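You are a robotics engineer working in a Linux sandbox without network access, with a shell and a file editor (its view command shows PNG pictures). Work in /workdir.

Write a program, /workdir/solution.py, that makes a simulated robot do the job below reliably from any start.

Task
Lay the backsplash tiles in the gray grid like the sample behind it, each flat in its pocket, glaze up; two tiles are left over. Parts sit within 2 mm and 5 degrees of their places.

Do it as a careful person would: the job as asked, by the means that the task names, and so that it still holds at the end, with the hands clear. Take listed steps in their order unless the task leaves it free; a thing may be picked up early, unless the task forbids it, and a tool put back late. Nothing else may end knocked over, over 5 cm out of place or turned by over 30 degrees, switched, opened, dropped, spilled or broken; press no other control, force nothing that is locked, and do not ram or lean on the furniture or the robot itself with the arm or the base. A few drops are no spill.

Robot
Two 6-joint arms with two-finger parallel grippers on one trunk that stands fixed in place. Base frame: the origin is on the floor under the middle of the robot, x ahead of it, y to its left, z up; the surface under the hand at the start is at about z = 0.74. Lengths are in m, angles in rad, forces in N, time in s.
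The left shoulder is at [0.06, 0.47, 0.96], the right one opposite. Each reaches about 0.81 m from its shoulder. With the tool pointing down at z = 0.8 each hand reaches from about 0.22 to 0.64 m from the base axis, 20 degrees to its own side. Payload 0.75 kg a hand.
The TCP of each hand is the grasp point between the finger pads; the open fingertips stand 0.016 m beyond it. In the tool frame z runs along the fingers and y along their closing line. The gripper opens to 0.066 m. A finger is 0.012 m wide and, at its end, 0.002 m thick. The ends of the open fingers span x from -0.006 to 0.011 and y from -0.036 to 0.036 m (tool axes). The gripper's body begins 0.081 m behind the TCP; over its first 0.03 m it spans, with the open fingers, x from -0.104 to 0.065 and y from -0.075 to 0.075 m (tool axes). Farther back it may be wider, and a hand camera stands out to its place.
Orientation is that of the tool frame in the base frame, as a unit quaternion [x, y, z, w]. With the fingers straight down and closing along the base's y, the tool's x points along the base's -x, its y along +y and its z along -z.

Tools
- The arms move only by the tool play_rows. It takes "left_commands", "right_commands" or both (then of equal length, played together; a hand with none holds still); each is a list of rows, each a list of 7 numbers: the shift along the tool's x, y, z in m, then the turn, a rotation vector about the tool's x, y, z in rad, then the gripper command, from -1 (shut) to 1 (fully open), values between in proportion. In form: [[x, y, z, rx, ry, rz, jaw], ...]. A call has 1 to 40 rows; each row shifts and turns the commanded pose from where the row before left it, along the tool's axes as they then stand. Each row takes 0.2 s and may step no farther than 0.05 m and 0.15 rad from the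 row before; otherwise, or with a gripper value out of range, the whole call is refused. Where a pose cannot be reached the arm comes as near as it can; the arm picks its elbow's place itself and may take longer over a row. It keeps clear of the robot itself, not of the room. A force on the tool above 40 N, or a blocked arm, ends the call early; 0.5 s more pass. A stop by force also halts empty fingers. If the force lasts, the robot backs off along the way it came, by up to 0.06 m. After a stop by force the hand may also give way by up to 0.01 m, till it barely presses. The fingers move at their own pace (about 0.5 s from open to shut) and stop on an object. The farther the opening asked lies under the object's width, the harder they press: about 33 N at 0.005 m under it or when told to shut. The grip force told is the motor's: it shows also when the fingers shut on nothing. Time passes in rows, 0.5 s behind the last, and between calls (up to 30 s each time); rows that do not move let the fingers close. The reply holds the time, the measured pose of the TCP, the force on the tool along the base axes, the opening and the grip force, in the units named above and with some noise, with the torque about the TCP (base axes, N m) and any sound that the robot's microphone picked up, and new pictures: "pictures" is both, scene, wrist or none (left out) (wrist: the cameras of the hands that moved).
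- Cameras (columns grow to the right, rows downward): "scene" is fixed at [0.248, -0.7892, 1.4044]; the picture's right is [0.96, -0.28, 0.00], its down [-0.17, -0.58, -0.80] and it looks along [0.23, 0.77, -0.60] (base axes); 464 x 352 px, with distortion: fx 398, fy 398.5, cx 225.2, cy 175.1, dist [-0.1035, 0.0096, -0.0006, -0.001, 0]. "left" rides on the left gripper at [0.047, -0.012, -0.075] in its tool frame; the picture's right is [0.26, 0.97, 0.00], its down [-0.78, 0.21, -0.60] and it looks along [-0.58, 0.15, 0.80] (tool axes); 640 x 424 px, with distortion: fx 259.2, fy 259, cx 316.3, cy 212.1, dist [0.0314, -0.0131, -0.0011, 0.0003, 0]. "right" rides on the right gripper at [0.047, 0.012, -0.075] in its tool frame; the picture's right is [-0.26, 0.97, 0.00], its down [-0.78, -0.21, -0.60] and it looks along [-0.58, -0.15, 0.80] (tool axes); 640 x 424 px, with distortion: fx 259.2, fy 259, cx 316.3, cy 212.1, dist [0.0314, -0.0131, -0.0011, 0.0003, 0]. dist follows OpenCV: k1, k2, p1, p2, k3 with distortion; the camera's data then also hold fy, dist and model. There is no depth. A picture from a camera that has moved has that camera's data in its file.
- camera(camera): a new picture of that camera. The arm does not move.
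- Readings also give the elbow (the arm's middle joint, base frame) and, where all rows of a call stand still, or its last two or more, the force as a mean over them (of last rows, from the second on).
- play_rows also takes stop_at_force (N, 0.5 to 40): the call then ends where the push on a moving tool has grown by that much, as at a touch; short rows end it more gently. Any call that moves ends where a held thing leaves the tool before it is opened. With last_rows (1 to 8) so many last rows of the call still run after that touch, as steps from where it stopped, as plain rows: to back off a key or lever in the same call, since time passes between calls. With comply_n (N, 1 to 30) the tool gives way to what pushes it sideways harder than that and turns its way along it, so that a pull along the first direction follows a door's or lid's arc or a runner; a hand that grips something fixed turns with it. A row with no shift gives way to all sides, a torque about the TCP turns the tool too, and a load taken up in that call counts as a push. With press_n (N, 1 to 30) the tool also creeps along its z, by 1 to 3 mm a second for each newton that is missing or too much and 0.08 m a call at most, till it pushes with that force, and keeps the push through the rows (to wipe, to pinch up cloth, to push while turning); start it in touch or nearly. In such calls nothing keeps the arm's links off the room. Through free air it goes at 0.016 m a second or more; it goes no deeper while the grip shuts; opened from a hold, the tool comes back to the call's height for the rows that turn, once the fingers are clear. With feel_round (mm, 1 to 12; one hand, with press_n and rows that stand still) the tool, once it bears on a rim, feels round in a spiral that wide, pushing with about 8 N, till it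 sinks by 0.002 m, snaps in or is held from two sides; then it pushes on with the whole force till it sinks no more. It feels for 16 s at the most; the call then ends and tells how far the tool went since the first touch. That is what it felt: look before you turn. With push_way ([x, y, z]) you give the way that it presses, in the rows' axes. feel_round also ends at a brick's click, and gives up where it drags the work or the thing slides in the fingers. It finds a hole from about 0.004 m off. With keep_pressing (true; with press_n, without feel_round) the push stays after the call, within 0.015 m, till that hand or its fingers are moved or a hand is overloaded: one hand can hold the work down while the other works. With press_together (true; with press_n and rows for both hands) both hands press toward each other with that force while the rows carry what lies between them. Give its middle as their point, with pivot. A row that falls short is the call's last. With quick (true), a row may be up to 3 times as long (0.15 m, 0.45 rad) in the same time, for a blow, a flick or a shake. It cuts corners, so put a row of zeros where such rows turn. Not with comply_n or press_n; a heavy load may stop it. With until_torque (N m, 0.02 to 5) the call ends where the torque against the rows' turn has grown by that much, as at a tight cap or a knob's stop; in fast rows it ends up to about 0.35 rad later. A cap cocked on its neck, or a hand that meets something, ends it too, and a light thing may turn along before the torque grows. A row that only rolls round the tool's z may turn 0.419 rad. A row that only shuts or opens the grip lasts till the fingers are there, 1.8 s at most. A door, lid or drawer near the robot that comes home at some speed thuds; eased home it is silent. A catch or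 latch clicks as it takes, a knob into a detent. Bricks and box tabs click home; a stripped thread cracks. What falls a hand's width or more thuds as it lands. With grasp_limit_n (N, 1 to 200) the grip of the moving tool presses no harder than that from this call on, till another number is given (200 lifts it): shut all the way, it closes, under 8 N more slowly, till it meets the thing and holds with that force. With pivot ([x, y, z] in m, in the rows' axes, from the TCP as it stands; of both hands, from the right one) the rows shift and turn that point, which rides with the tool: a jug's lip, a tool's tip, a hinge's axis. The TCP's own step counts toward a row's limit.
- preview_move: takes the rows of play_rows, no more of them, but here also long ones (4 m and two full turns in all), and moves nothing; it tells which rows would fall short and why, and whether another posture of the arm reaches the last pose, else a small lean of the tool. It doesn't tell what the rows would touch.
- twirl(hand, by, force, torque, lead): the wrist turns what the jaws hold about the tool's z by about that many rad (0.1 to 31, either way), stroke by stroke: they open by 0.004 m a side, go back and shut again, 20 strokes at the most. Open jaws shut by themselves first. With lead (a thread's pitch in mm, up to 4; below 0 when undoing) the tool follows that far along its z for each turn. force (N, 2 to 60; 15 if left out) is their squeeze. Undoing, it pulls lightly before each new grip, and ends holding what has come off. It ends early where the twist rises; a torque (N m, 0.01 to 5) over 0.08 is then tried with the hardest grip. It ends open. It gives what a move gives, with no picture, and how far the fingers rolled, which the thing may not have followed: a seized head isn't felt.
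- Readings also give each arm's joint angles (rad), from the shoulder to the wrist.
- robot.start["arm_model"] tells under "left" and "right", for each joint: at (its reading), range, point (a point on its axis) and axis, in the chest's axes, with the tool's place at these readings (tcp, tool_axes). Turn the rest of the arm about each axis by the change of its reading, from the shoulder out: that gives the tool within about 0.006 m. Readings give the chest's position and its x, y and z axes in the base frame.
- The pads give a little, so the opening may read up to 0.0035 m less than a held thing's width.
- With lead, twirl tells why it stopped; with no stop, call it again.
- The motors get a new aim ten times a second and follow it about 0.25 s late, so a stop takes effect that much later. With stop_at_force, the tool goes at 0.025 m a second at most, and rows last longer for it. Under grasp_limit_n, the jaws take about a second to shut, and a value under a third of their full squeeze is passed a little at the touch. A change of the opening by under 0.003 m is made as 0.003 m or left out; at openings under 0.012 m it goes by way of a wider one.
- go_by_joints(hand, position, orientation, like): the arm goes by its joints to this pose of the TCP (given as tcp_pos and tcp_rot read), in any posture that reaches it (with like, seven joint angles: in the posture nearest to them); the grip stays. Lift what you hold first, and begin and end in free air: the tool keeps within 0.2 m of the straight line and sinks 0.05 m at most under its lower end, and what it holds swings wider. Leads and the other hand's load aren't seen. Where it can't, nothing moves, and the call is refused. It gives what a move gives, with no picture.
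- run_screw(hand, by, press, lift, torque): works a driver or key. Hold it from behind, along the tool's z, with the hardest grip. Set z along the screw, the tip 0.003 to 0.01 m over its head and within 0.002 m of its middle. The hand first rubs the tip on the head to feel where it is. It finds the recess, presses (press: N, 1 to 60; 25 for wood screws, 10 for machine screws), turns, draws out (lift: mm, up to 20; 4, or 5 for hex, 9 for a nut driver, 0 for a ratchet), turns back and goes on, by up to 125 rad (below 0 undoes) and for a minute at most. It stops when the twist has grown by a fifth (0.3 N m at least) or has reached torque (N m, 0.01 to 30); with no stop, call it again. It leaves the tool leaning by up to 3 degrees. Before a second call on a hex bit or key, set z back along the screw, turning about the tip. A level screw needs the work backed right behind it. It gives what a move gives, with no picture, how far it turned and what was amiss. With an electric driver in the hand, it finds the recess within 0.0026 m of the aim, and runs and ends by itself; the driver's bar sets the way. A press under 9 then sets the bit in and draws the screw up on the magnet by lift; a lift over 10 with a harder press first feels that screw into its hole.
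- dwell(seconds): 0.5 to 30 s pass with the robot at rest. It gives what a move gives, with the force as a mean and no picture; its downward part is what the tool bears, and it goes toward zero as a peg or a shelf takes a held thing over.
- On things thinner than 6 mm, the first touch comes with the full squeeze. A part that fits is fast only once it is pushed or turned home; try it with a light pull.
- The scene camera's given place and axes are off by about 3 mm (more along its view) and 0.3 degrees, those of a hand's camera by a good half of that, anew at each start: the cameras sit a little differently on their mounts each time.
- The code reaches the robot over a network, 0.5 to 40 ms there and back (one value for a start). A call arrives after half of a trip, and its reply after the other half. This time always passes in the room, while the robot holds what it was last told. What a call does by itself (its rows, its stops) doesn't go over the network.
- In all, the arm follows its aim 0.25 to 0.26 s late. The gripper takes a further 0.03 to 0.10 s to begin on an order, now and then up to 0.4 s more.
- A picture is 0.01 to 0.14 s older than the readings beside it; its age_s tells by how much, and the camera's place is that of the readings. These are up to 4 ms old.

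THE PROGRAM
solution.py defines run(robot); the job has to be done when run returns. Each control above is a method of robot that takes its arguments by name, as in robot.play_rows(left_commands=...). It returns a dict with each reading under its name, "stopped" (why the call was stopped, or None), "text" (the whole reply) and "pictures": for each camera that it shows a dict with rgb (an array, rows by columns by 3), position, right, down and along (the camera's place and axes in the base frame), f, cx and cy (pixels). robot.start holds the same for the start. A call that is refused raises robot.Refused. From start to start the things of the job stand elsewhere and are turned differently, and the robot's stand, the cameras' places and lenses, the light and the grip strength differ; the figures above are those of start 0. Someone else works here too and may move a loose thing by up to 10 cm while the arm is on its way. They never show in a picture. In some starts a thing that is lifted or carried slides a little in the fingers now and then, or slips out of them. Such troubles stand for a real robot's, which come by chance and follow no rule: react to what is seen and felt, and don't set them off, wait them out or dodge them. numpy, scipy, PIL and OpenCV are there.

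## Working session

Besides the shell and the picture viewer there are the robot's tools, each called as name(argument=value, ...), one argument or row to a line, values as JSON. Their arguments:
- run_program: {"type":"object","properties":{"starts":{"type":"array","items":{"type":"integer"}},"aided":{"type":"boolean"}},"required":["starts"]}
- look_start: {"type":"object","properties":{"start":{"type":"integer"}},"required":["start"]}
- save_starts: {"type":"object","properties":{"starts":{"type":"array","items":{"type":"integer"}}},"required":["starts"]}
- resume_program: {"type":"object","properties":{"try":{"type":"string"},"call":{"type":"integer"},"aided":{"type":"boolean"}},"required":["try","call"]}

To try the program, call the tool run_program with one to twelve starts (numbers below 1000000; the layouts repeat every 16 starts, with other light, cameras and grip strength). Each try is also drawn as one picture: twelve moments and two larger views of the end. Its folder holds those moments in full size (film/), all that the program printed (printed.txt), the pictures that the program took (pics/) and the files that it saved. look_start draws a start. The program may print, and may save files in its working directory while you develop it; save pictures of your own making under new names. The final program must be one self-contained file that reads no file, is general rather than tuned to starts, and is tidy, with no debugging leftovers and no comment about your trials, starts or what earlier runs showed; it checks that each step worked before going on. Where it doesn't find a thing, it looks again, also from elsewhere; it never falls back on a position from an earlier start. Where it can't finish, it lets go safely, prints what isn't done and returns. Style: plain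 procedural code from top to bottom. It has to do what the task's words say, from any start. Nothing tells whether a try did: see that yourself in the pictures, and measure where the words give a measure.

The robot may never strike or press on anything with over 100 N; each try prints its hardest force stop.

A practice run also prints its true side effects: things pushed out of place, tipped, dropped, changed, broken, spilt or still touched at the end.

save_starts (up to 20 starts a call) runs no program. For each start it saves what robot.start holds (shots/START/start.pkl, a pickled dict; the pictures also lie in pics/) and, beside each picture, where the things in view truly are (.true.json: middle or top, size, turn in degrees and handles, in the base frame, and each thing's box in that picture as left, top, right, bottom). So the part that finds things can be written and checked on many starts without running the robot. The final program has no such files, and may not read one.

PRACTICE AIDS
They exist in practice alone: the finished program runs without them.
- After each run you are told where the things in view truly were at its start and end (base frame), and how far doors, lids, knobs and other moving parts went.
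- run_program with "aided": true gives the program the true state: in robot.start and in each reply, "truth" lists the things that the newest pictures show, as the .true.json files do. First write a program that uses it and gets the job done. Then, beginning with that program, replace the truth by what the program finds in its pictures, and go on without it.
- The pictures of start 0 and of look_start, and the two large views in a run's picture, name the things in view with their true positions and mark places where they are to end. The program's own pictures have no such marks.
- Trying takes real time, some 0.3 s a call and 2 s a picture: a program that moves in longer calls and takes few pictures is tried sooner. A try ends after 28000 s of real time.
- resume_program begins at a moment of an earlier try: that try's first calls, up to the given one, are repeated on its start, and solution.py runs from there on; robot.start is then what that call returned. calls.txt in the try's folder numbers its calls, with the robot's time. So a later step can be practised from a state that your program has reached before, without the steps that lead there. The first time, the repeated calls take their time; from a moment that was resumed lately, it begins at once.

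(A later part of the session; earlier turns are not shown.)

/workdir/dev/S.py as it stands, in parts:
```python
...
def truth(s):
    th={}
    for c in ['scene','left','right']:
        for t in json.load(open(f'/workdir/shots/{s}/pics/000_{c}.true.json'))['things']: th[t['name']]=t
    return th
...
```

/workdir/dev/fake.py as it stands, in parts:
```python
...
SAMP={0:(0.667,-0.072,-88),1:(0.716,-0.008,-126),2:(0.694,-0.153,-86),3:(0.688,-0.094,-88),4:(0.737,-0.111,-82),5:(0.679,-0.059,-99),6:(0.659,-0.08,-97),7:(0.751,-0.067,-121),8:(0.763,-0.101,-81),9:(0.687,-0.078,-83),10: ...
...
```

```bash
cd /workdir/dev; cat fake.py t24.py t32.py t33.py S.py; cat dbg.py | head -120; ls /workdir /workdir/shots | head -60
```

```text
from S import *
NAMES=['large cream','short brown','square teal','short black','square white','short white','square black','short teal','small yellow','long brown','small teal','small cream']
SAMP={0:(0.667,-0.072,-88),1:(0.716,-0.008,-126),2:(0.694,-0.153,-86),3:(0.688,-0.094,-88),4:(0.737,-0.111,-82),5:(0.679,-0.059,-99),6:(0.659,-0.08,-97),7:(0.751,-0.067,-121),8:(0.763,-0.101,-81),9:(0.687,-0.078,-83),10:(0.725,-0.041,-83),11:(0.689,-0.02,-111),12:(0.721,-0.105,-105),13:(0.693,0.012,-96),14:(0.788,-0.031,-65),15:(0.705,-0.078,-69)}
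def fakejob(s):
    st=start(s);th=truth(s);g=th['laying grid']
    job=dict(arms={h:new_arm(st,h) for h in SIDE},grid=flat(*g['centre'][:2],np.radians(g['yaw']),FLOOR),sample=flat(*SAMP[s][:2],np.radians(SAMP[s][2]),TABLE),tiles=[])
    for n,t in th.items():
        if n.endswith(' tile'):
            job['tiles'].append(dict(name=n[:-5],pose=flat(*t['centre'][:2],np.radians(t['yaw']),FLOOR),half=np.array(t['size'][:2])/2,laid=False,lost=False,astray=False,checked=False,approaches=[],waits=False,tries=0,stops=0,pocket=NAMES.index(n[:-5]) if n[:-5] in NAMES else None))
    take_readings(job,st)
    return job
from fake import *
np.set_printoptions(precision=2,suppress=True,linewidth=200)
for s in range(16):
    job=fakejob(s);t0=time.time()
    h0=hardest_pocket(job,np.zeros(3));sh=wanted_shift(job)
    if sh is not None: job['grid']=pose(p=sh)@job['grid']
    h1=hardest_pocket(job,np.zeros(3));t1=time.time()
    out=[]
    for t in sorted([t for t in job['tiles'] if t['pocket'] is not None],key=urgency):
        sec=lays(job,t);p=plan_move(job,t,sec) if sec else None
        if p is None: out.append(f"{t['pocket']}:NONE")
        else:
            b=p[1] if p[2] else easiest(sec,1)[0]
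            out.append(f"{t['pocket']}:{'D' if p[2] else 'S'}{b['q'][2]:.1f}c{crowding(dict(job,tiles=[o for o in job['tiles'] if o is not t]),b)}"+(f"h{p[0]['hemmed']:.1f}" if p[0]['hemmed'] else ''))
        t['laid']=True
    print(s,round(h0,1),None if sh is None else sh[:2]*100,round(h1,1),round(t1-t0,1),round(time.time()-t1,1),' '.join(out))
from fake import *
job=fakejob(4);G=job['grid']
for yaw,far in((-91,0.737),(-91,0.9),(0,0.9),(-45,.9)):
    job['sample'][0,3]=far
    if far>.8:job['tiles']=[]
    print('yaw',yaw,'sample',far);ys=np.arange(-.18,.181,.03);print('      ',' '.join(f'{y:5.2f}' for y in ys))
    for x in (np.arange(.6,.5,-.015) if yaw<-50 else np.arange(.58,.47,-.02)):
        row=[]
        for y in ys:
            job['grid']=flat(x,y,np.radians(yaw),FLOOR);row.append(hardest_pocket(job,np.zeros(3)))
        print(f'{x:6.3f}',' '.join(f'{c:5.1f}' for c in row))
from fake import *
np.set_printoptions(precision=2,suppress=True,linewidth=200)
job=fakejob(4);job['sample'][0,3]=.9;job['tiles']=[]
for x,y,yaw in((.48,0.03,-45),(.54,-.06,-45),(.54,-.054,-37),(.5,0,0),(.555,-.03,-91),(.54,.06,-91)):
    job['grid']=G=flat(x,y,np.radians(yaw),FLOOR)
    c=[min((w['cost'] for w in grips(job,G@seat(k)[0],seat(k)[1],None)),default=9) for k in range(12)]
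    print(x,y,yaw,np.array(c))
    for k in np.flatnonzero(np.array(c)>8):
        T=G@seat(k)[0];print('  pocket',k,T[:2,3])
        for h,arm in job['arms'].items():
            for fr,size in quarter_turns(T,seat(k)[1]):
                for tilt in(.25,.6):
                    q=joints_for(arm,fr@grip_pose(size,tilt,.9 if size[0]>.02 else 0))
                    if q[2]>.1:print('    ',h,round(np.degrees(yaw_of(fr))),tilt,q)
import glob,pickle,json,sys,time
for _f in sorted(glob.glob('/workdir/src/[a-y]_*.py')): exec(compile(open(_f).read(),_f,'exec'))
np.set_printoptions(precision=4,suppress=True,linewidth=180)
from lib import sheet,plot
def truth(s):
    th={}
    for c in ['scene','left','right']:
        for t in json.load(open(f'/workdir/shots/{s}/pics/000_{c}.true.json'))['things']: th[t['name']]=t
    return th
def start(s): return pickle.load(open(f'/workdir/shots/{s}/start.pkl','rb'))
def tcp(r,h): return pose(Rotation.from_quat(r[h+'_tcp_rot']).as_matrix(),r[h+'_tcp_pos'])
def rgb(e): return e['rgb'] if e['rgb'].ndim==3 else cv2.imdecode(e['rgb'],1)
def trace(*a):pass
def log(r): return pickle.load(open(glob.glob(f'/workdir/runs/{r}*/log.pkl')[0],'rb'))
def logview(e):
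    v=make_view(dict(e['view'],rgb=rgb(e)),e['mount'],e['width']);v['pose']=e['view']['pose'];v['q']=e['view']['q'];return v
def outline(im,v,T,half,col=(0,0,255),k=1,o=(0,0)):
    P=np.array([[1,1,0],[1,-1,0],[-1,-1,0],[-1,1,0]])*np.r_[half,0];u=(project(v,carry(inv(v['pose'])@T,P))-o+.5)*k-.5
    cv2.polylines(im,[(u*16).round().astype(np.int32)],True,col,1,cv2.LINE_AA,4)


import pickle, time
np.set_printoptions(precision=2, suppress=True, linewidth=220)
LOG = []
TR = []
NAMES=['large cream','short brown','square teal','short black','square white','short white','square black','short teal','small yellow','long brown','small teal','small cream']
class Spy:
    def __init__(s,r): s.r=r;s.start=r.start;s.Refused=r.Refused;s.n=0;s.truth={t['name']:t for t in r.start.get('truth',[])}
    def __getattr__(s,k):
        def f(**a):
            if k=='play_rows' and s.truth and False:a['pictures']='wrist'
            r=getattr(s.r,k)(**a);s.n+=1;s.last=r;s.clock=r.get('clock')
            for t in r.get('truth',[]):s.truth[t['name']]=t
            return r
        return f
SPY=[None]
def trace(*a):
    TR.append(' '.join([f'[{SPY[0].n} p{len(LOG)}]']+[str(x).replace('np.float64','').replace('np.int64','') for x in a]));open('trace.txt','a').write(TR[-1]+'\n')
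CALLS=[]
def trace_call(arm,part):
    import sys as _s
    r=SPY[0].last
    CALLS.append(dict(n=SPY[0].n,hand=arm['hand'],fn=[_s._getframe(i).f_code.co_name for i in (2,3)],rows=len(part),aim=arm['aim'].copy(),q=arm['q'].copy(),sag=sag(arm,arm['q']),jaw=arm['jaw'],width=arm['width'],tool=tool_at(arm),force=r[arm['hand']+'_wrist_force'],lag={k:v.copy() for k,v in arm['lag'].items()},stopped=r['stopped'],clock=r['clock']))
def tpose(t): return flat(*t['centre'][:2],np.radians(t['yaw']),t['centre'][2])
def true_name(job,tile):
    if 'name' not in tile and SPY[0].truth:
        c=[t for t in SPY[0].truth.values() if t['name'].endswith('tile')]
        tile['name']=min(c,key=lambda t:np.linalg.norm(np.array(t['centre'][:2])-tile['pose'][:2,3]))['name']
    return tile.get('name',tile['pocket'] is not None and NAMES[tile['pocket']])
def true_offset(job,tile):
    th=SPY[0].truth
    if not th:return ''
    t=th[true_name(job,tile)];d=inv(tpose(th['laying grid'])@seat(tile['pocket'])[0])@tpose(t)
    return 'TRUE',((d[:3,3]+[0,0,.002])*1000).round(1),round(np.degrees(wrap(yaw_of(d),np.pi/2)),1),t.get('tilt')
def true_pose(job,tile):
    th=SPY[0].truth
    if not th:return ''
    t=th[true_name(job,tile)];d=inv(on_table(tpose(th['laying grid']),FLOOR))@tpose(t)
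    return 'TRUE',((d[:3,3]+[0,0,.006])*1000).round(1),round(yaw_of(d)*1000),t.get('tilt')
EVENTS=[]
def _snap(job,views,tile):
    return dict(views=[(v['index'],v['pose']) for v in views],G=job['grid'],pocket=tile['pocket'],truth=dict(SPY[0].truth),name=true_name(job,tile),n=SPY[0].n,tiles=[{k:t.get(k) for k in('pose','half','pocket','laid','looks','shade','lost','astray','checked','name')} for t in job['tiles']])
def trace_seat(job,views,tile): EVENTS.append(dict(_snap(job,views,tile),kind='seat'))
def trace_stray(job,views,tile,spot,T):
    EVENTS.append(dict(_snap(job,views,tile),kind='stray',spot=spot,T=T));trace("stray", T is not None and untwist(inv(job["grid"]) @ T) * 1000, true_pose(job, tile))
_look=look
def look(job,arm):
    v=_look(job,arm);v['index']=len(LOG)
    LOG.append(dict(tag=str(SPY[0].n),hand=arm['hand'],rgb=cv2.imencode('.png',v['colour'].astype(np.uint8))[1],view={k:v[k] for k in('f','fy','cx','cy','dist','q','pose')},mount=arm['mount'],width=arm['width'],truth=dict(SPY[0].truth),G=job['grid'],laid=laid(job),fn=[__import__('sys')._getframe(i).f_code.co_name for i in (1,2,3)],held=arm['held'] and dict(part=arm['held']['part'],grasp=arm['held']['grasp'],half=arm['held']['half'],pocket=arm['held']['tile']['pocket']),tiles=[{k:t.get(k) for k in('pose','half','pocket','laid','looks','shade','lost','astray','checked','name')} for t in job['tiles']]))
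    return v
_run=run
def run(robot):
    SPY[0]=Spy(robot);LOG.clear();EVENTS.clear();CALLS.clear();t0=time.time();c0=time.process_time()
    try:_run(SPY[0])
    finally:
        pickle.dump(LOG,open('log.pkl','wb'));pickle.dump(EVENTS,open('events.pkl','wb'));pickle.dump(CALLS,open('calls.pkl','wb'));print('calls',SPY[0].n,'pics',len(LOG),'real',round(time.time()-t0),'cpu',round(time.process_time()-c0))
CHEAT={}
def cheat(job,tile): return np.array(CHEAT.get(tile['pocket'],(0,0)))/1000
/workdir:
__pycache__
dev
pics
runs
shots
solution.py
src
src_016
src_019b
src_022
src_old
start0

/workdir/shots:
0
1
10
11
12
13
14
15
2
3
4
5
6
7
8
9
```

```bash
cd /workdir/dev; python - <<'E'
from fake import *
for s in range(16):
    th=truth(s);g=th['laying grid']
    T=np.array([t['centre'][:2] for n,t in th.items() if n.endswith(' tile')])
    print(s,np.array(g['centre'][:2]),g['yaw'],SAMP[s],len(T),T.min(0),T.max(0))
E
sed -i 's/tiles=\[\])$/tiles=[],drawn=np.zeros(3))/' fake.py; time python t24.py
```

```text
0 [ 0.535 -0.06 ] -90.0 (0.667, -0.072, -88) 12 [ 0.383 -0.363] [0.727 0.266]
1 [0.499 0.029] -94.0 (0.716, -0.008, -126) 14 [ 0.349 -0.249] [0.669 0.393]
2 [ 0.471 -0.069] -20.0 (0.694, -0.153, -86) 14 [ 0.376 -0.388] [0.623 0.305]
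3 [ 0.443 -0.105] -96.0 (0.688, -0.094, -88) 12 [ 0.343 -0.414] [0.632 0.244]
4 [ 0.585 -0.106] -91.0 (0.737, -0.111, -82) 12 [ 0.434 -0.455] [0.697 0.18 ]
5 [ 0.397 -0.012] -12.0 (0.679, -0.059, -99) 14 [ 0.365 -0.36 ] [0.626 0.361]
6 [ 0.483 -0.06 ] -107.0 (0.659, -0.08, -97) 14 [ 0.337 -0.385] [0.638 0.283]
7 [ 0.543 -0.007] -82.0 (0.751, -0.067, -121) 13 [ 0.389 -0.331] [0.64  0.341]
8 [ 0.539 -0.054] -37.0 (0.763, -0.101, -81) 14 [ 0.368 -0.403] [0.665 0.281]
9 [ 0.461 -0.065] -99.0 (0.687, -0.078, -83) 14 [ 0.373 -0.389] [0.639 0.292]
10 [ 0.522 -0.036] 2.0 (0.725, -0.041, -83) 14 [ 0.408 -0.365] [0.705 0.309]
11 [ 0.449 -0.016] -104.0 (0.689, -0.02, -111) 14 [ 0.336 -0.338] [0.641 0.347]
12 [ 0.501 -0.007] -88.0 (0.721, -0.105, -105) 14 [ 0.418 -0.326] [0.665 0.328]
13 [0.454 0.038] -112.0 (0.693, 0.012, -96) 14 [ 0.352 -0.263] [0.646 0.401]
14 [ 0.578 -0.006] -81.0 (0.788, -0.031, -65) 12 [ 0.417 -0.327] [0.695 0.297]
15 [0.53  0.001] -93.0 (0.705, -0.078, -69) 14 [ 0.332 -0.34 ] [0.615 0.336]
0 4.0 [-2.26  2.26] 1.0 3.7 1.9 8:S1.2c0 7:D0.8c0 10:D1.5c0 1:S0.7c0 9:NONE 2:D1.0c1 4:S1.2c0 6:D0.8c0 11:S1.6c1 3:D1.2c1 5:S1.2c0 0:S0.7c1
1 1.0 None 1.0 0.9 1.5 8:D0.9c0 7:D1.0c0 10:D1.3c0 1:D1.0c0 9:NONE 2:D0.7c1 4:S1.1c0 6:S1.3c0 11:D0.7c1 3:D1.0c1 5:S1.4c0 0:S1.0c1
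2 0.4 None 0.4 0.9 1.3 8:D1.4c0 7:D0.7c0 10:D1.2c0 1:D0.9c1 9:D1.4c1 2:D0.8c1 4:S1.1c1 6:D1.4c0 11:S1.3c1 3:D0.9c1 5:D1.4c0 0:D1.0c1
3 0.1 None 0.1 1.1 1.8 8:S1.8c0 7:S1.6c0 10:D1.3c0 1:S1.4c0 9:D1.8c1 2:D1.6c1 4:D1.9c0 6:D1.5c0 11:S2.0c1 3:D1.7c1 5:D1.3c0 0:D1.2c1
4 9 [-3.89 -1.57] 2.6 4.8 1.5 8:D1.6c0 7:S1.2c0 10:D1.7c0 1:S1.1c0 9:D1.4c1 2:D1.2c1 4:S1.3c0 6:D1.0c0 11:S1.7c1 3:D1.3c1 5:D0.8c0 0:D0.7c1
5 0.4 None 0.4 1.3 6.2 8:D1.0c0 7:D1.2c0 10:D1.4c0 1:D1.4c0 9:D1.4c1 2:D1.2c1 4:D0.8c1 6:D1.0c0 11:S1.3c1 3:D0.9c1 5:D1.1c0 0:D1.0c1
6 0.6 None 0.6 1.0 1.4 8:S1.6c0 7:D0.7c1 10:D1.7c0 1:S0.8c0 9:D1.5c1 2:D1.5c1 4:S1.7c0 6:D1.1c0 11:S1.9c1 3:D1.5c1 5:D0.8c0 0:D0.8c1
7 3.7 [-1.85  0.75] 1.3 1.8 1.4 8:D0.7c0 7:D0.9c0 10:D1.3c0 1:D0.7c1 9:D1.0c1 2:S0.7c1 4:S1.1c1 6:S1.2c0 11:S1.4c1 3:D0.9c1 5:S1.4c0 0:S1.0c1
8 1.6 None 1.6 0.7 2.3 8:S1.1c0 7:D0.7c0 10:D1.2c0 1:D0.8c1 9:NONE 2:S0.9c1 4:S1.0c1 6:D1.3c1 11:S1.1c1 3:D0.8c1 5:D0.6c0 0:S1.1c1
9 0.4 None 0.4 1.8 2.7 8:S1.6c0 7:D0.7c0 10:D1.7c0 1:S1.1c0 9:D1.6c1 2:D1.4c1 4:S1.7c0 6:D1.2c0 11:S1.9c1 3:D1.5c1 5:D1.0c0 0:D1.0c1
10 9 [-3.89  1.57] 2.2 7.2 2.4 8:S0.9c0 7:D0.8c1 10:D0.9c0 1:D1.0c0 9:NONE 2:D0.8c1 4:S0.7c1 6:D1.4c0 11:S0.7c1 3:S0.7c1 5:D1.5c0 0:D1.1c1
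11 0.3 None 0.3 1.2 1.7 8:D0.9c0 7:D1.0c0 10:D1.5c0 1:D1.0c0 9:NONE 2:D0.7c1 4:S1.6c0 6:D1.1c0 11:D0.7c1 3:D1.5c1 5:D0.7c0 0:D0.7c1
12 1.1 None 1.1 1.3 1.5 8:D0.7c0 7:D0.8c1 10:D1.4c0 1:D0.7c0 9:NONE 2:S0.9c1 4:S1.2c0 6:D0.7c0 11:S1.5c1 3:D1.1c1 5:S1.4c0 0:S1.0c1
13 0.3 None 0.3 1.1 6.3 8:D1.0c0 7:D1.1c0 10:D1.5c0 1:D1.2c0 9:D1.2c1 2:D1.1c1 4:D1.0c1 6:D0.8c0 11:D1.2c1 3:D1.4c1 5:S1.4c0 0:S1.0c1
14 9 [-2.97 -2.97] 1.7 3.9 1.7 8:S1.1c0 7:S1.0c1 10:D1.4c0 1:S0.7c0 9:NONE 2:S0.8c1 4:S1.2c1 6:D0.7c1 11:S1.4c1 3:D1.0c1 5:S1.1c0 0:S0.7c1h1.0
15 1.8 None 1.8 0.8 1.6 8:S0.9c0 7:D0.7c0 10:D1.2c0 1:D0.7c0 9:D1.0c1 2:D0.7c1 4:S1.0c0 6:S1.0c0 11:S1.4c1 3:D0.9c1 5:S1.2c0 0:S0.7c1
real	1m11.402s
user	1m11.459s
sys	0m0.076s
```

```bash
cd /workdir/dev; python t33.py | head -70; grep -h "pinched\|pulled\|drawn" ../runs/02[2-4]*/trace.txt | head -60
```

```text
0.48 0.03 -45 [0.71 0.77 9.   9.   9.   0.04 0.1  0.18 9.   0.17 1.13 0.59]
  pocket 2 [0.52 0.03]
     left -45 0.25 [0.76 0.98 0.96 0.01 0.95 3.11]
     left -45 0.6 [0.76 0.81 1.42 0.05 0.31 3.07]
     left 45 0.25 [ 0.88  1.36  0.2  -0.25  1.61 -1.48]
     left 45 0.6 [ 0.98  1.41  0.2  -0.59  1.65 -1.39]
     left 135 0.25 [ 0.77  1.36  0.2  -0.    1.83 -0.02]
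     left 135 0.6 [ 0.77  1.4   0.2  -0.01  2.14 -0.02]
     left -135 0.25 [0.65 1.36 0.2  0.25 1.62 1.44]
     left -135 0.6 [0.55 1.41 0.2  0.58 1.68 1.35]
     right -45 0.25 [ 0.94  1.36  0.2  -0.25  1.62 -1.43]
     right -45 0.6 [ 1.03  1.41  0.2  -0.58  1.68 -1.35]
     right 45 0.25 [ 0.83  1.3   0.32 -0.01  1.27 -3.09]
     right 45 0.6 [ 0.84  0.95  1.15 -0.07  0.45 -3.04]
     right 135 0.25 [0.72 1.36 0.2  0.25 1.6  1.51]
     right 135 0.6 [0.62 1.41 0.2  0.59 1.64 1.42]
     right -135 0.25 [0.82 1.36 0.2  0.01 1.83 0.04]
     right -135 0.6 [0.82 1.4  0.2  0.02 2.14 0.04]
  pocket 3 [0.57 0.  ]
     left -45 0.25 [0.74 1.36 0.2  0.01 1.34 3.1 ]
     left -45 0.6 [0.73 1.   1.04 0.06 0.5  3.05]
     left 45 0.25 [ 0.83  1.36  0.2  -0.25  1.59 -1.53]
     left 45 0.6 [ 0.92  1.41  0.2  -0.59  1.62 -1.44]
     left 135 0.25 [ 0.75  1.36  0.2  -0.01  1.83 -0.04]
     left 135 0.6 [ 0.75  1.4   0.2  -0.02  2.14 -0.04]
     left -135 0.25 [0.66 1.36 0.2  0.25 1.61 1.45]
     left -135 0.6 [0.57 1.41 0.2  0.59 1.67 1.37]
     right -45 0.25 [ 0.85  1.36  0.2  -0.25  1.6  -1.51]
     right -45 0.6 [ 0.95  1.41  0.2  -0.59  1.64 -1.42]
     right 45 0.25 [0.74 1.36 0.2  0.01 1.33 3.1 ]
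     right 45 0.6 [0.74 1.07 0.89 0.05 0.58 3.06]
     right 135 0.25 [0.64 1.36 0.2  0.25 1.62 1.43]
     right 135 0.6 [0.55 1.41 0.2  0.58 1.68 1.36]
     right -135 0.25 [ 0.75  1.36  0.2  -0.01  1.83 -0.04]
     right -135 0.6 [ 0.75  1.4   0.2  -0.02  2.14 -0.04]
  pocket 4 [ 0.54 -0.03]
     left -45 0.25 [ 0.81  1.36  0.2  -0.01  1.34 -3.12]
     left -45 0.6 [ 0.81  0.99  1.05 -0.03  0.5  -3.09]
     left 45 0.25 [ 0.91  1.36  0.2  -0.25  1.61 -1.45]
     left 45 0.6 [ 1.01  1.41  0.2  -0.59  1.67 -1.37]
     left 135 0.25 [0.8  1.36 0.2  0.   1.83 0.02]
     left 135 0.6 [0.8  1.4  0.2  0.01 2.14 0.02]
     left -135 0.25 [0.7  1.36 0.2  0.25 1.6  1.49]
     left -135 0.6 [0.6  1.41 0.2  0.59 1.65 1.4 ]
     right -45 0.25 [ 0.86  1.36  0.2  -0.25  1.6  -1.5 ]
     right -45 0.6 [ 0.96  1.41  0.2  -0.59  1.64 -1.41]
     right 45 0.25 [0.74 1.05 0.82 0.01 1.02 3.09]
     right 45 0.6 [0.73 0.86 1.33 0.09 0.35 3.02]
     right 135 0.25 [0.63 1.36 0.2  0.25 1.62 1.42]
     right 135 0.6 [0.53 1.41 0.2  0.58 1.68 1.34]
     right -135 0.25 [ 0.75  1.36  0.2  -0.01  1.83 -0.04]
     right -135 0.6 [ 0.75  1.4   0.2  -0.02  2.14 -0.04]
  pocket 8 [ 0.5  -0.01]
     left -45 0.25 [ 0.83  1.15  0.61 -0.01  1.13 -3.09]
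     left -45 0.6 [ 0.84  0.91  1.23 -0.08  0.41 -3.03]
     left 45 0.25 [ 0.92  1.36  0.2  -0.25  1.62 -1.45]
     left 45 0.6 [ 1.02  1.41  0.2  -0.59  1.67 -1.36]
     left 135 0.25 [0.83 1.36 0.2  0.01 1.83 0.04]
     left 135 0.6 [0.82 1.4  0.2  0.02 2.14 0.04]
     left -135 0.25 [0.74 1.36 0.2  0.25 1.6  1.53]
     left -135 0.6 [0.64 1.41 0.2  0.59 1.62 1.43]
     right -45 0.25 [ 0.9   1.36  0.2  -0.25  1.61 -1.46]
     right -45 0.6 [ 1.    1.41  0.2  -0.59  1.66 -1.37]
     right 45 0.25 [ 0.81  1.06  0.8  -0.01  1.03 -3.11]
     right 45 0.6 [ 0.81  0.86  1.32 -0.05  0.36 -3.08]
     right 135 0.25 [0.72 1.36 0.2  0.25 1.6  1.51]
     right 135 0.6 [0.61 1.41 0.2  0.59 1.64 1.41]
     right -135 0.25 [0.81 1.36 0.2  0.01 1.83 0.02]
     right -135 0.6 [0.8  1.4  0.2  0.01 2.14 0.02]
0.54 -0.06 -45 [9.   9.   0.38 0.94 0.19 0.07 0.37 0.17 0.08 0.88 0.06 0.07]
[82 p22] pinched 0.0019 [ 0.43 -0.72 -1.69 11.96  2.69 -0.79] [-0.04  0.02  0.  ]
[83 p22] pulled 0.0019 [ 9.55 11.96 -2.19 17.92 -6.15 18.9 ]
[963 p171] pinched 0.0019 [ -0.21   0.75  -1.89   7.55 -10.62   3.96] [-0.02  0.02  0.  ]
[964 p171] pulled 0.0019 [-5.44  1.15 -1.78 15.6  -7.98  3.21]
[91 p25] pinched 0.002 [ 0.91 -1.12 -3.78 -4.17 -1.08 -2.71] [-0.03 -0.03  0.  ]
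[92 p25] pulled 0.002 [-2.81 -2.74 -3.65 -8.81 -3.28 -4.37]
[87 p24] pinched 0.0019 [ 1.52 -1.37 -1.17 -6.27 -3.99  2.62] [-0.04 -0.02  0.  ]
[88 p24] pulled 0.0019 [ 2.3   0.61 -1.35 -0.03 -1.    1.35]
[93 p25] drawn [-32.79 -15.98   0.  ]
[103 p26] pinched 0.0019 [ 1.03  0.42 -2.19  7.23  7.48 -0.86] [-0.01  0.    0.  ]
[104 p26] pulled 0.0019 [-0.28 -2.8  -2.49  7.2   7.31  1.56]
[110 p27] drawn [-31.76 -15.79   0.  ]
[120 p28] pinched 0.0019 [-1.57  1.02 -1.75  7.54  8.43 -2.9 ] [-0.01  0.    0.  ]
[121 p28] pulled 0.0019 [-3.01 -1.16 -1.42  3.24  3.85  1.91]
[127 p29] drawn [-32.35 -16.59   0.  ]
[80 p22] pinched 0.0019 [  1.23   0.53  -2.02   0.94 -12.82  -3.69] [-0.02  0.01  0.  ]
[81 p22] pulled 0.0019 [ 2.76 -2.5  -1.78 -4.83 -7.37 -5.58]
[86 p23] drawn [-15.99   9.79   0.  ]
[85 p22] pinched 0.002 [-0.04 -0.44 -1.23  1.32  2.24 -1.64] [-0.03 -0.03  0.  ]
[86 p22] pulled 0.002 [-1.07 -1.63 -1.33 -3.04  5.93 -2.67]
[92 p23] drawn [-28.46 -28.19   0.  ]
[79 p22] pinched 0.002 [  0.86  -0.08  -2.07 -11.45  -6.2    0.56] [-0.02  0.01  0.  ]
[80 p22] pulled 0.002 [  2.6   -3.32  -2.02 -17.99  -7.73  -0.54]
[85 p23] drawn [-10.83   8.06   0.  ]
[81 p23] pinched 0.0019 [ 1.52  0.69 -2.01  6.58 -4.07 -1.55] [-0.02  0.02  0.  ]
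[82 p23] pulled 0.0019 [ 0.28  0.39 -2.01  5.98  0.58 -7.53]
[87 p24] drawn [-21.88  22.65   0.  ]
[96 p26] pinched 0.0 [ 3.3  -1.22 -5.34 -6.77 -2.76 -3.  ] [-0.05 -0.05  0.  ]
[97 p26] pulled 0.0 [ 3.56 -0.31 -5.34 -5.08 -7.55  1.36]
[103 p27] drawn [-49.5 -49.5   0. ]
[113 p28] pinched 0.0018 [ 0.3   0.94 -2.36  7.97 -4.77  3.84] [-0.05  0.05  0.  ]
[114 p28] pulled 0.0018 [ 16.98  19.01  -2.07  21.29 -15.17  34.88]
[119 p29] drawn [-84.23 -19.14   0.  ]
[707 p121] pinched 0.0018 [ -1.79  -0.5   -2.18 -11.75   1.51  -5.14] [-0.01  0.06  0.  ]
[708 p121] pulled 0.0018 [-17.49  23.99  -2.2    7.9   -0.55  30.7 ]
[714 p122] drawn [-92.72  37.46   0.  ]
[79 p22] pinched 0.002 [-0.96 -0.41 -1.99 -9.92  1.34  0.48] [-0.02  0.01  0.  ]
[80 p22] pulled 0.002 [ -0.42  -5.44  -2.15 -17.04   8.38  -0.39]
[85 p23] drawn [-13.06   9.03   0.  ]Exception ignored on flushing sys.stdout:
BrokenPipeError: [Errno 32] Broken pipe
```

```bash
cd /workdir; sed -n 1,260p src/b_vision.py
```

```text
# ---------------------------------------------------------------- pictures
def camera_pose(picture):
    axes = np.array([picture["right"], picture["down"], picture["along"]]).T
    return pose(Rotation.from_matrix(axes).as_matrix(), picture["position"])


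def project(view, points):
    """Pixels of points given in the camera's frame."""
    z = np.maximum(points[..., 2], 0.002)
    x, y = np.clip(points[..., 0] / z, -9, 9), np.clip(points[..., 1] / z, -9, 9)
    k1, k2, p1, p2, k3 = view["dist"]
    r2 = np.minimum(x * x + y * y, 2.6)
    gain = 1 + r2 * (k1 + r2 * (k2 + r2 * k3))
    return np.stack([view["f"] * (x * gain + 2 * p1 * x * y + p2 * (r2 + 2 * x * x)) + view["cx"],
                     view["fy"] * (y * gain + p1 * (r2 + 2 * y * y) + 2 * p2 * x * y) + view["cy"]], -1)


def sample(image, pixels, how=cv2.INTER_LINEAR):
    shape = pixels.shape[:-1]
    grid = np.clip(pixels, -1e4, 1e4).astype(np.float32).reshape(-1, shape[-1], 2)
    return cv2.remap(image, grid, None, how, borderMode=cv2.BORDER_CONSTANT).reshape(shape + image.shape[2:])


def make_view(picture, mount=None, width=0.0):
    """A picture, with each pixel's distance from the fingers and the frame."""
    view = {key: picture[key] for key in ("f", "fy", "cx", "cy", "dist")}
    view["colour"] = picture["rgb"].astype(np.float32)
    view["gray"] = view["colour"].mean(2)
    view["vivid"] = view["colour"] @ np.float32([[0.33, -1, -0.5], [0.33, 0, 1], [0.33, 1, -0.5]])
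    free = np.ones(view["gray"].shape, np.uint8)
    free[[0, -1]] = free[:, [0, -1]] = 0
    for hull in FINGER if mount is not None else []:
        for side in (-1, 1):
            pixels = project(view, carry(inv(mount), (hull + [0, width / 2, 0]) * [1, side, 1]))
            cv2.fillConvexPoly(free, cv2.convexHull(pixels.round().astype(np.int32)), 0)
    view["free"] = cv2.distanceTransform(free, cv2.DIST_L2, 3)
    return view


def edges_in_picture(view, T, points, along, across):
    """Edge points of a model at T in the camera's frame: their pixels, tangents and normals."""
    seen = carry(T, points)
    pixel = project(view, seen)
    tangent = project(view, carry(T, points + along * 1e-3)) - pixel
    tangent /= np.linalg.norm(tangent, axis=1, keepdims=True) + 1e-9
    normal = tangent[:, ::-1] * [1, -1]
    normal *= np.where(((project(view, carry(T, points + across * 1e-3)) - pixel) * normal).sum(1) < 0, -1, 1)[:, None]
    return seen, pixel, tangent, normal


def profiles(image, pixel, tangent, normal, reach):
    """The image across each edge point, every half pixel from -reach to reach."""
    steps = np.arange(-reach, reach + 0.01, 0.5)
    line = pixel[:, None] + steps[None, :, None] * normal[:, None]
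    return sum(sample(image, line + k * tangent[:, None], cv2.INTER_CUBIC) for k in range(-2, 3)) / 5


def rises(image, pixel, tangent, normal, reach):
    """By how much the image gets brighter along each normal, every half pixel from -reach to reach."""
    profile = profiles(image, pixel, tangent, normal, reach + 1)
    return profile[:, 4:] - profile[:, :-4]


def peaks(response, reach):
    """Place and height of the peak in each row that lies within reach of its middle, near ones preferred."""
    steps = (np.arange(response.shape[1]) - response.shape[1] // 2) / 2
    peak = (response[:, 1:-1] >= response[:, :-2]) & (response[:, 1:-1] >= response[:, 2:]) & (abs(steps[1:-1]) <= reach)
    i = 1 + np.argmax((response * np.exp(-0.5 * (steps / reach) ** 2))[:, 1:-1] * peak, 1)
    rows = np.arange(len(response))
    a, b, c = response[rows, i - 1], response[rows, i], response[rows, i + 1]
    return steps[i] + 0.5 * np.clip(0.5 * (a - c) / np.minimum(a - 2 * b + c, -1e-6), -1, 1), b * peak[rows, i - 1]


def pixel_shifts(view, T, points, normal):
    """How far edge points move along their normals for a twist of the model in its own frame."""
    seen = carry(T, points)
    push = np.stack([((project(view, seen + e * 1e-5) - project(view, seen - e * 1e-5)) * normal).sum(1) / 2e-5
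                     for e in T[:3, :3].T], 1)
    return np.hstack([push, np.cross(points, push)])


def vote(J, response, spread):
    """The twist within twice the spread that puts the most edge points on edges."""
    pull = np.sqrt(np.mean(J ** 2, 0)) * spread
    counts = np.clip((2.5 * pull).astype(int), 0, 12)
    while np.prod(2 * counts + 1) > 20000:
        counts[counts.argmax()] -= 1
    trials = np.stack(np.meshgrid(*[np.arange(-n, n + 1) * 2 / max(n, 1) for n in counts]), -1).reshape(-1, len(counts))
    response = np.pad(cv2.GaussianBlur(np.clip(response, 0, 1), (7, 1), 1.2), ((0, 0), (1, 1)))
    thin = slice(0, None, 1 + len(J) // 250)
    columns = np.clip(np.float32(2 * trials) @ np.float32(J[thin] * spread).T + response.shape[1] / 2, 0, response.shape[1] - 1)
    score = response[thin][np.arange(columns.shape[1]), columns.astype(np.int16)].sum(1)
    return trials[np.argmax(score * (1 - 0.01 * (trials ** 2).sum(1)))] * spread


def fit_edges(measure, T, spread, reaches, search=None):
    """Move a model from T till its edges lie on those that measure(T, reach) shows.

    spread tells how far it may be from T, and ends with the spreads of any further unknowns of the model.
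    search, in pixels, adds a first vote of all edges together. Returns the pose, the share and number of
    edge points that agree, and how sharply they fix the pose."""
    expected, spread = T, np.asarray(spread, float)
    prior, failed = np.diag(1 / spread ** 2), dict(pose=T, share=0.0, least=0.0, count=0, sharp=np.zeros((6, 6)))
    if search:
        J, response, weight = measure(T, search)
        if len(J) < 8:
            return failed
        T = T @ twist(vote(J[:, :6], np.clip(response, 0, 1) * weight[:, None], spread[:6]))
    for reach in reaches:
        J, response, weight = measure(T, np.ceil(reach) + 1)
        if len(J) < 8:
            return failed
        offset, height = peaks(response, reach)
        strength = np.clip(height, 0, 1) * (height > 0.25) * weight
        back, step = np.r_[untwist(inv(T) @ expected), 0 * spread[6:]], 0 * spread
        for scale in (2 * reach, reach / 2, reach / 2, reach / 3, reach / 3):
            trust = 4 * strength / (1 + ((offset - J @ step) / scale) ** 2) ** 2
            sharp = J.T @ (J * trust[:, None])
            step = np.linalg.solve(sharp + prior, J.T @ (trust * offset) + prior @ back)
        T = T @ twist(step[:6])
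    agree = (strength > 0) & (abs(offset - J @ step) < 0.8 / np.sqrt(np.minimum(weight, 1)))
    crosswise = abs(J[:, 0]) > abs(J[:, 1])
    return dict(pose=T, share=weight[agree].sum() / weight.sum(), count=agree.sum(), sharp=sharp[:6, :6] / 4, agree=agree,
                least=min(weight[agree & part].sum() / (weight[part].sum() + 0.3) for part in (crosswise, ~crosswise)))


def hidden(eye, points, tiles, margin=0.0008):
    """Which points lie behind tiles, given as (pose of the top's middle, half sizes)."""
    out = np.zeros(len(points), bool)
    for T, half in tiles:
        start, ends = carry(inv(T), eye), carry(inv(T), points)
        way = np.where(abs(ends - start) < 1e-9, 1e-9, ends - start)
        a = (np.r_[-half - margin, -THICK] - start) / way
        b = (np.r_[half + margin, margin] - start) / way
        out |= np.minimum(a, b).max(1) < np.minimum(np.maximum(a, b).min(1), 1)
    return out


def fit_mount(views, nominal):
    """Where the camera truly sits on the hand, from the outline of the open fingers."""
    parts = np.linspace(0.05, 1, 8)[:, None]
    lines = [np.vstack([edge[:2] + [0, OPEN / 2, 0], edge[2]]) * [1, side, 1]
             for edge in FINGER_EDGES for side in (-1, 1)]
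    points = np.vstack([a + parts * (b - a) for a, b, _ in lines])
    along = np.vstack([0 * parts + (b - a) / np.linalg.norm(b - a) for a, b, _ in lines])
    across = np.vstack([0 * parts + out for _, _, out in lines])
    image = np.log(np.mean([view["gray"] for view in views], 0) + 40)

    def measure(T, reach):
        _, pixel, tangent, normal = edges_in_picture(views[0], T, points, along, across)
        return (pixel_shifts(views[0], T, points, normal), rises(image, pixel, tangent, normal, reach) / 0.5,
                np.full(len(points), 2.5))

    fit = fit_edges(measure, inv(nominal), [0.002] * 3 + [0.003] * 3, (16, 12, 8, 5, 3, 2, 2))
    return inv(fit["pose"]) if fit["share"] > 0.6 else None


# ---------------------------------------------------------------- seeing the grid
def half_size(shape):
    return (np.array(shape) * PITCH - GROUT) / 2


def seat(k):
    """A tile in pocket k: its top's middle in the grid's frame (origin amid the floor), and its half sizes."""
    column, row, width, height = POCKETS[k]
    return pose(p=((column + width / 2 - 4) * PITCH, (2 - row - height / 2) * PITCH, THICK)), half_size((width, height))


def cell_owners():
    """The pocket that each cell belongs to, with a border of -1."""
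    owner = np.full((10, 6), -1)
    for k, (column, row, width, height) in enumerate(POCKETS):
        owner[column + 1:column + width + 1, row + 1:row + height + 1] = k
    return owner


def rib_points(parts):
    """Points on the ribs in the grid's frame, at these parts of each cell's side, and the ribs' directions."""
    owner, found = cell_owners(), []
    for column in range(9):
        for row in range(5):
            for part in parts:
                if owner[column, row + 1] != owner[column + 1, row + 1]:
                    found.append([column - 4, 2 - row - part, 0, 0, 1, 0])
                if owner[column + 1, row] != owner[column + 1, row + 1]:
                    found.append([column + part - 4, 2 - row, 0, 1, 0, 0])
    found = np.array(found, float)
    return found[:, :3] * PITCH, found[:, 3:]


RIB_POINTS, RIB_WAYS = rib_points((0.2, 0.4, 0.6, 0.8))
RIB_SECTION = np.array([[-1, 0], [1, 0], [-1, 2], [1, 2], [-0.2, 4], [0.2, 4]]) / 1000


def owners_at(points):
    """The pockets whose cells lie under these points of the grid's frame, or -1."""
    cells = np.clip(np.floor([5 + points[:, 0] / PITCH, 3 - points[:, 1] / PITCH]).astype(int), 0, [[9], [5]])
    return cell_owners()[cells[0], cells[1]]


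def grid_edges(eye, laid):
    """The edges of the ribs and of the board as seen from eye: points, directions, bright sides, weights.

    A rib seen aslant is a dark band. Seen from near and right above, it is faint but for its bright ridge,
    and lost in the shade of a tile beside it."""
    across = np.cross(RIB_WAYS, [0, 0, 1.0])
    corners = RIB_POINTS[:, None] + RIB_SECTION[:, :1] * across[:, None] + RIB_SECTION[:, 1:] * [0, 0, 1.0]
    bearing = ((corners - eye) * across[:, None]).sum(2) / (eye[2] - corners[..., 2])
    each, distance = np.arange(len(corners)), np.linalg.norm(RIB_POINTS - eye, axis=1)
    steep = (abs(bearing[:, 4]) < 0.4) & (distance < 0.2)
    shaded, parts = sum(np.isin(owners_at(RIB_POINTS + 0.005 * side), laid) for side in (across, -across)) > 0, []
    for side, outermost in ((across, bearing.argmax(1)), (-across, bearing.argmin(1))):
        slant = ((eye - RIB_POINTS) * side).sum(1) / eye[2]
        shade = np.interp(slant, [-0.3, -0.05, 0.05, 0.2, 0.45, 1.3], [-0.1, 0.3, 0.28, 0, -0.15, -0.3]) / 1000
        weight = np.where(steep, np.where(slant > 0.15, 0.5, 0.15), 1)
        shown = ~shaded | ~steep & ~np.isin(owners_at(RIB_POINTS + 0.005 * side), laid)
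        parts.append(((corners[each, outermost] + side * shade[:, None])[shown], RIB_WAYS[shown], side[shown], weight[shown]))
        ridge = steep & (slant > -0.15) & ~shaded
        points = RIB_POINTS + [0, 0, RIB] + side * (0.0001 + distance[:, None] / 400)
        parts.append((points[ridge], RIB_WAYS[ridge], -side[ridge], np.full(ridge.sum(), 0.5)))
    for out in SIDES:
        way = np.cross(out, [0, 0, 1.0])
        length, reach = abs(way[:2]) @ BOARD, abs(out[:2]) @ BOARD
        places = np.arange(0.005 - length, length - 0.004, 0.005)[:, None]
        slant = max(0, (reach - eye @ out) / eye[2])
        points = out * (reach - 0.0008 * (1 + slant - np.hypot(1, slant))) + places * way
        parts.append((points, 0 * places + way, 0 * places - out, np.full(len(places), 1.0 if slant else 0.25)))
    return [np.concatenate(part) for part in zip(*parts)]


def fit_grid(view, T, spread, reaches, laid=(), covers=(), search=None):
    """The grid's pose in the camera's frame, from its ribs, its outline and the tiles laid in it.

    covers are other tiles that may hide it, in the camera's frame too."""
    def measure(T, reach):
        tiles = [(T @ seat(k)[0], seat(k)[1]) for k in laid]
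        points, along, bright, weight = grid_edges(inv(T)[:3, 3], laid)
        seen, pixel, tangent, normal = edges_in_picture(view, T, points, along, bright)
        ok = (sample(view["free"], pixel) > 5) & (seen[:, 2] > 0.02) & ~hidden(np.zeros(3), seen, [*covers, *tiles], 0.0015)
        if not ok.any():
            return [], [], []
        parts = [(pixel_shifts(view, T, points[ok], normal[ok]),
                  rises(view["gray"], pixel[ok], tangent[ok], normal[ok], reach) / 40, weight[ok])]
        for k, tile in zip(laid, tiles):
            J, response, _ = glaze_edges(view, *tile, reach, covers)
            J[:, 3:6] += np.cross(seat(k)[0][:3, 3], J[:, :3])
            parts.append((J[:, :6], response, np.full(len(J), 0.15)))
        return [np.concatenate(part) for part in zip(*parts)]

    return fit_edges(measure, T, spread, reaches, search)


def from_above(view, T, xs, ys):
    """The picture laid out on the plane z = 0 of the frame T, and where it shows that plane."""
    X, Y = np.meshgrid(xs, ys)
    seen = carry(T, np.stack([X, Y, 0 * X], -1))
    pixel = project(view, seen)
    return sample(view["colour"], pixel), (sample(view["free"], pixel) > 5) & (seen[..., 2] > 0.02)
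```

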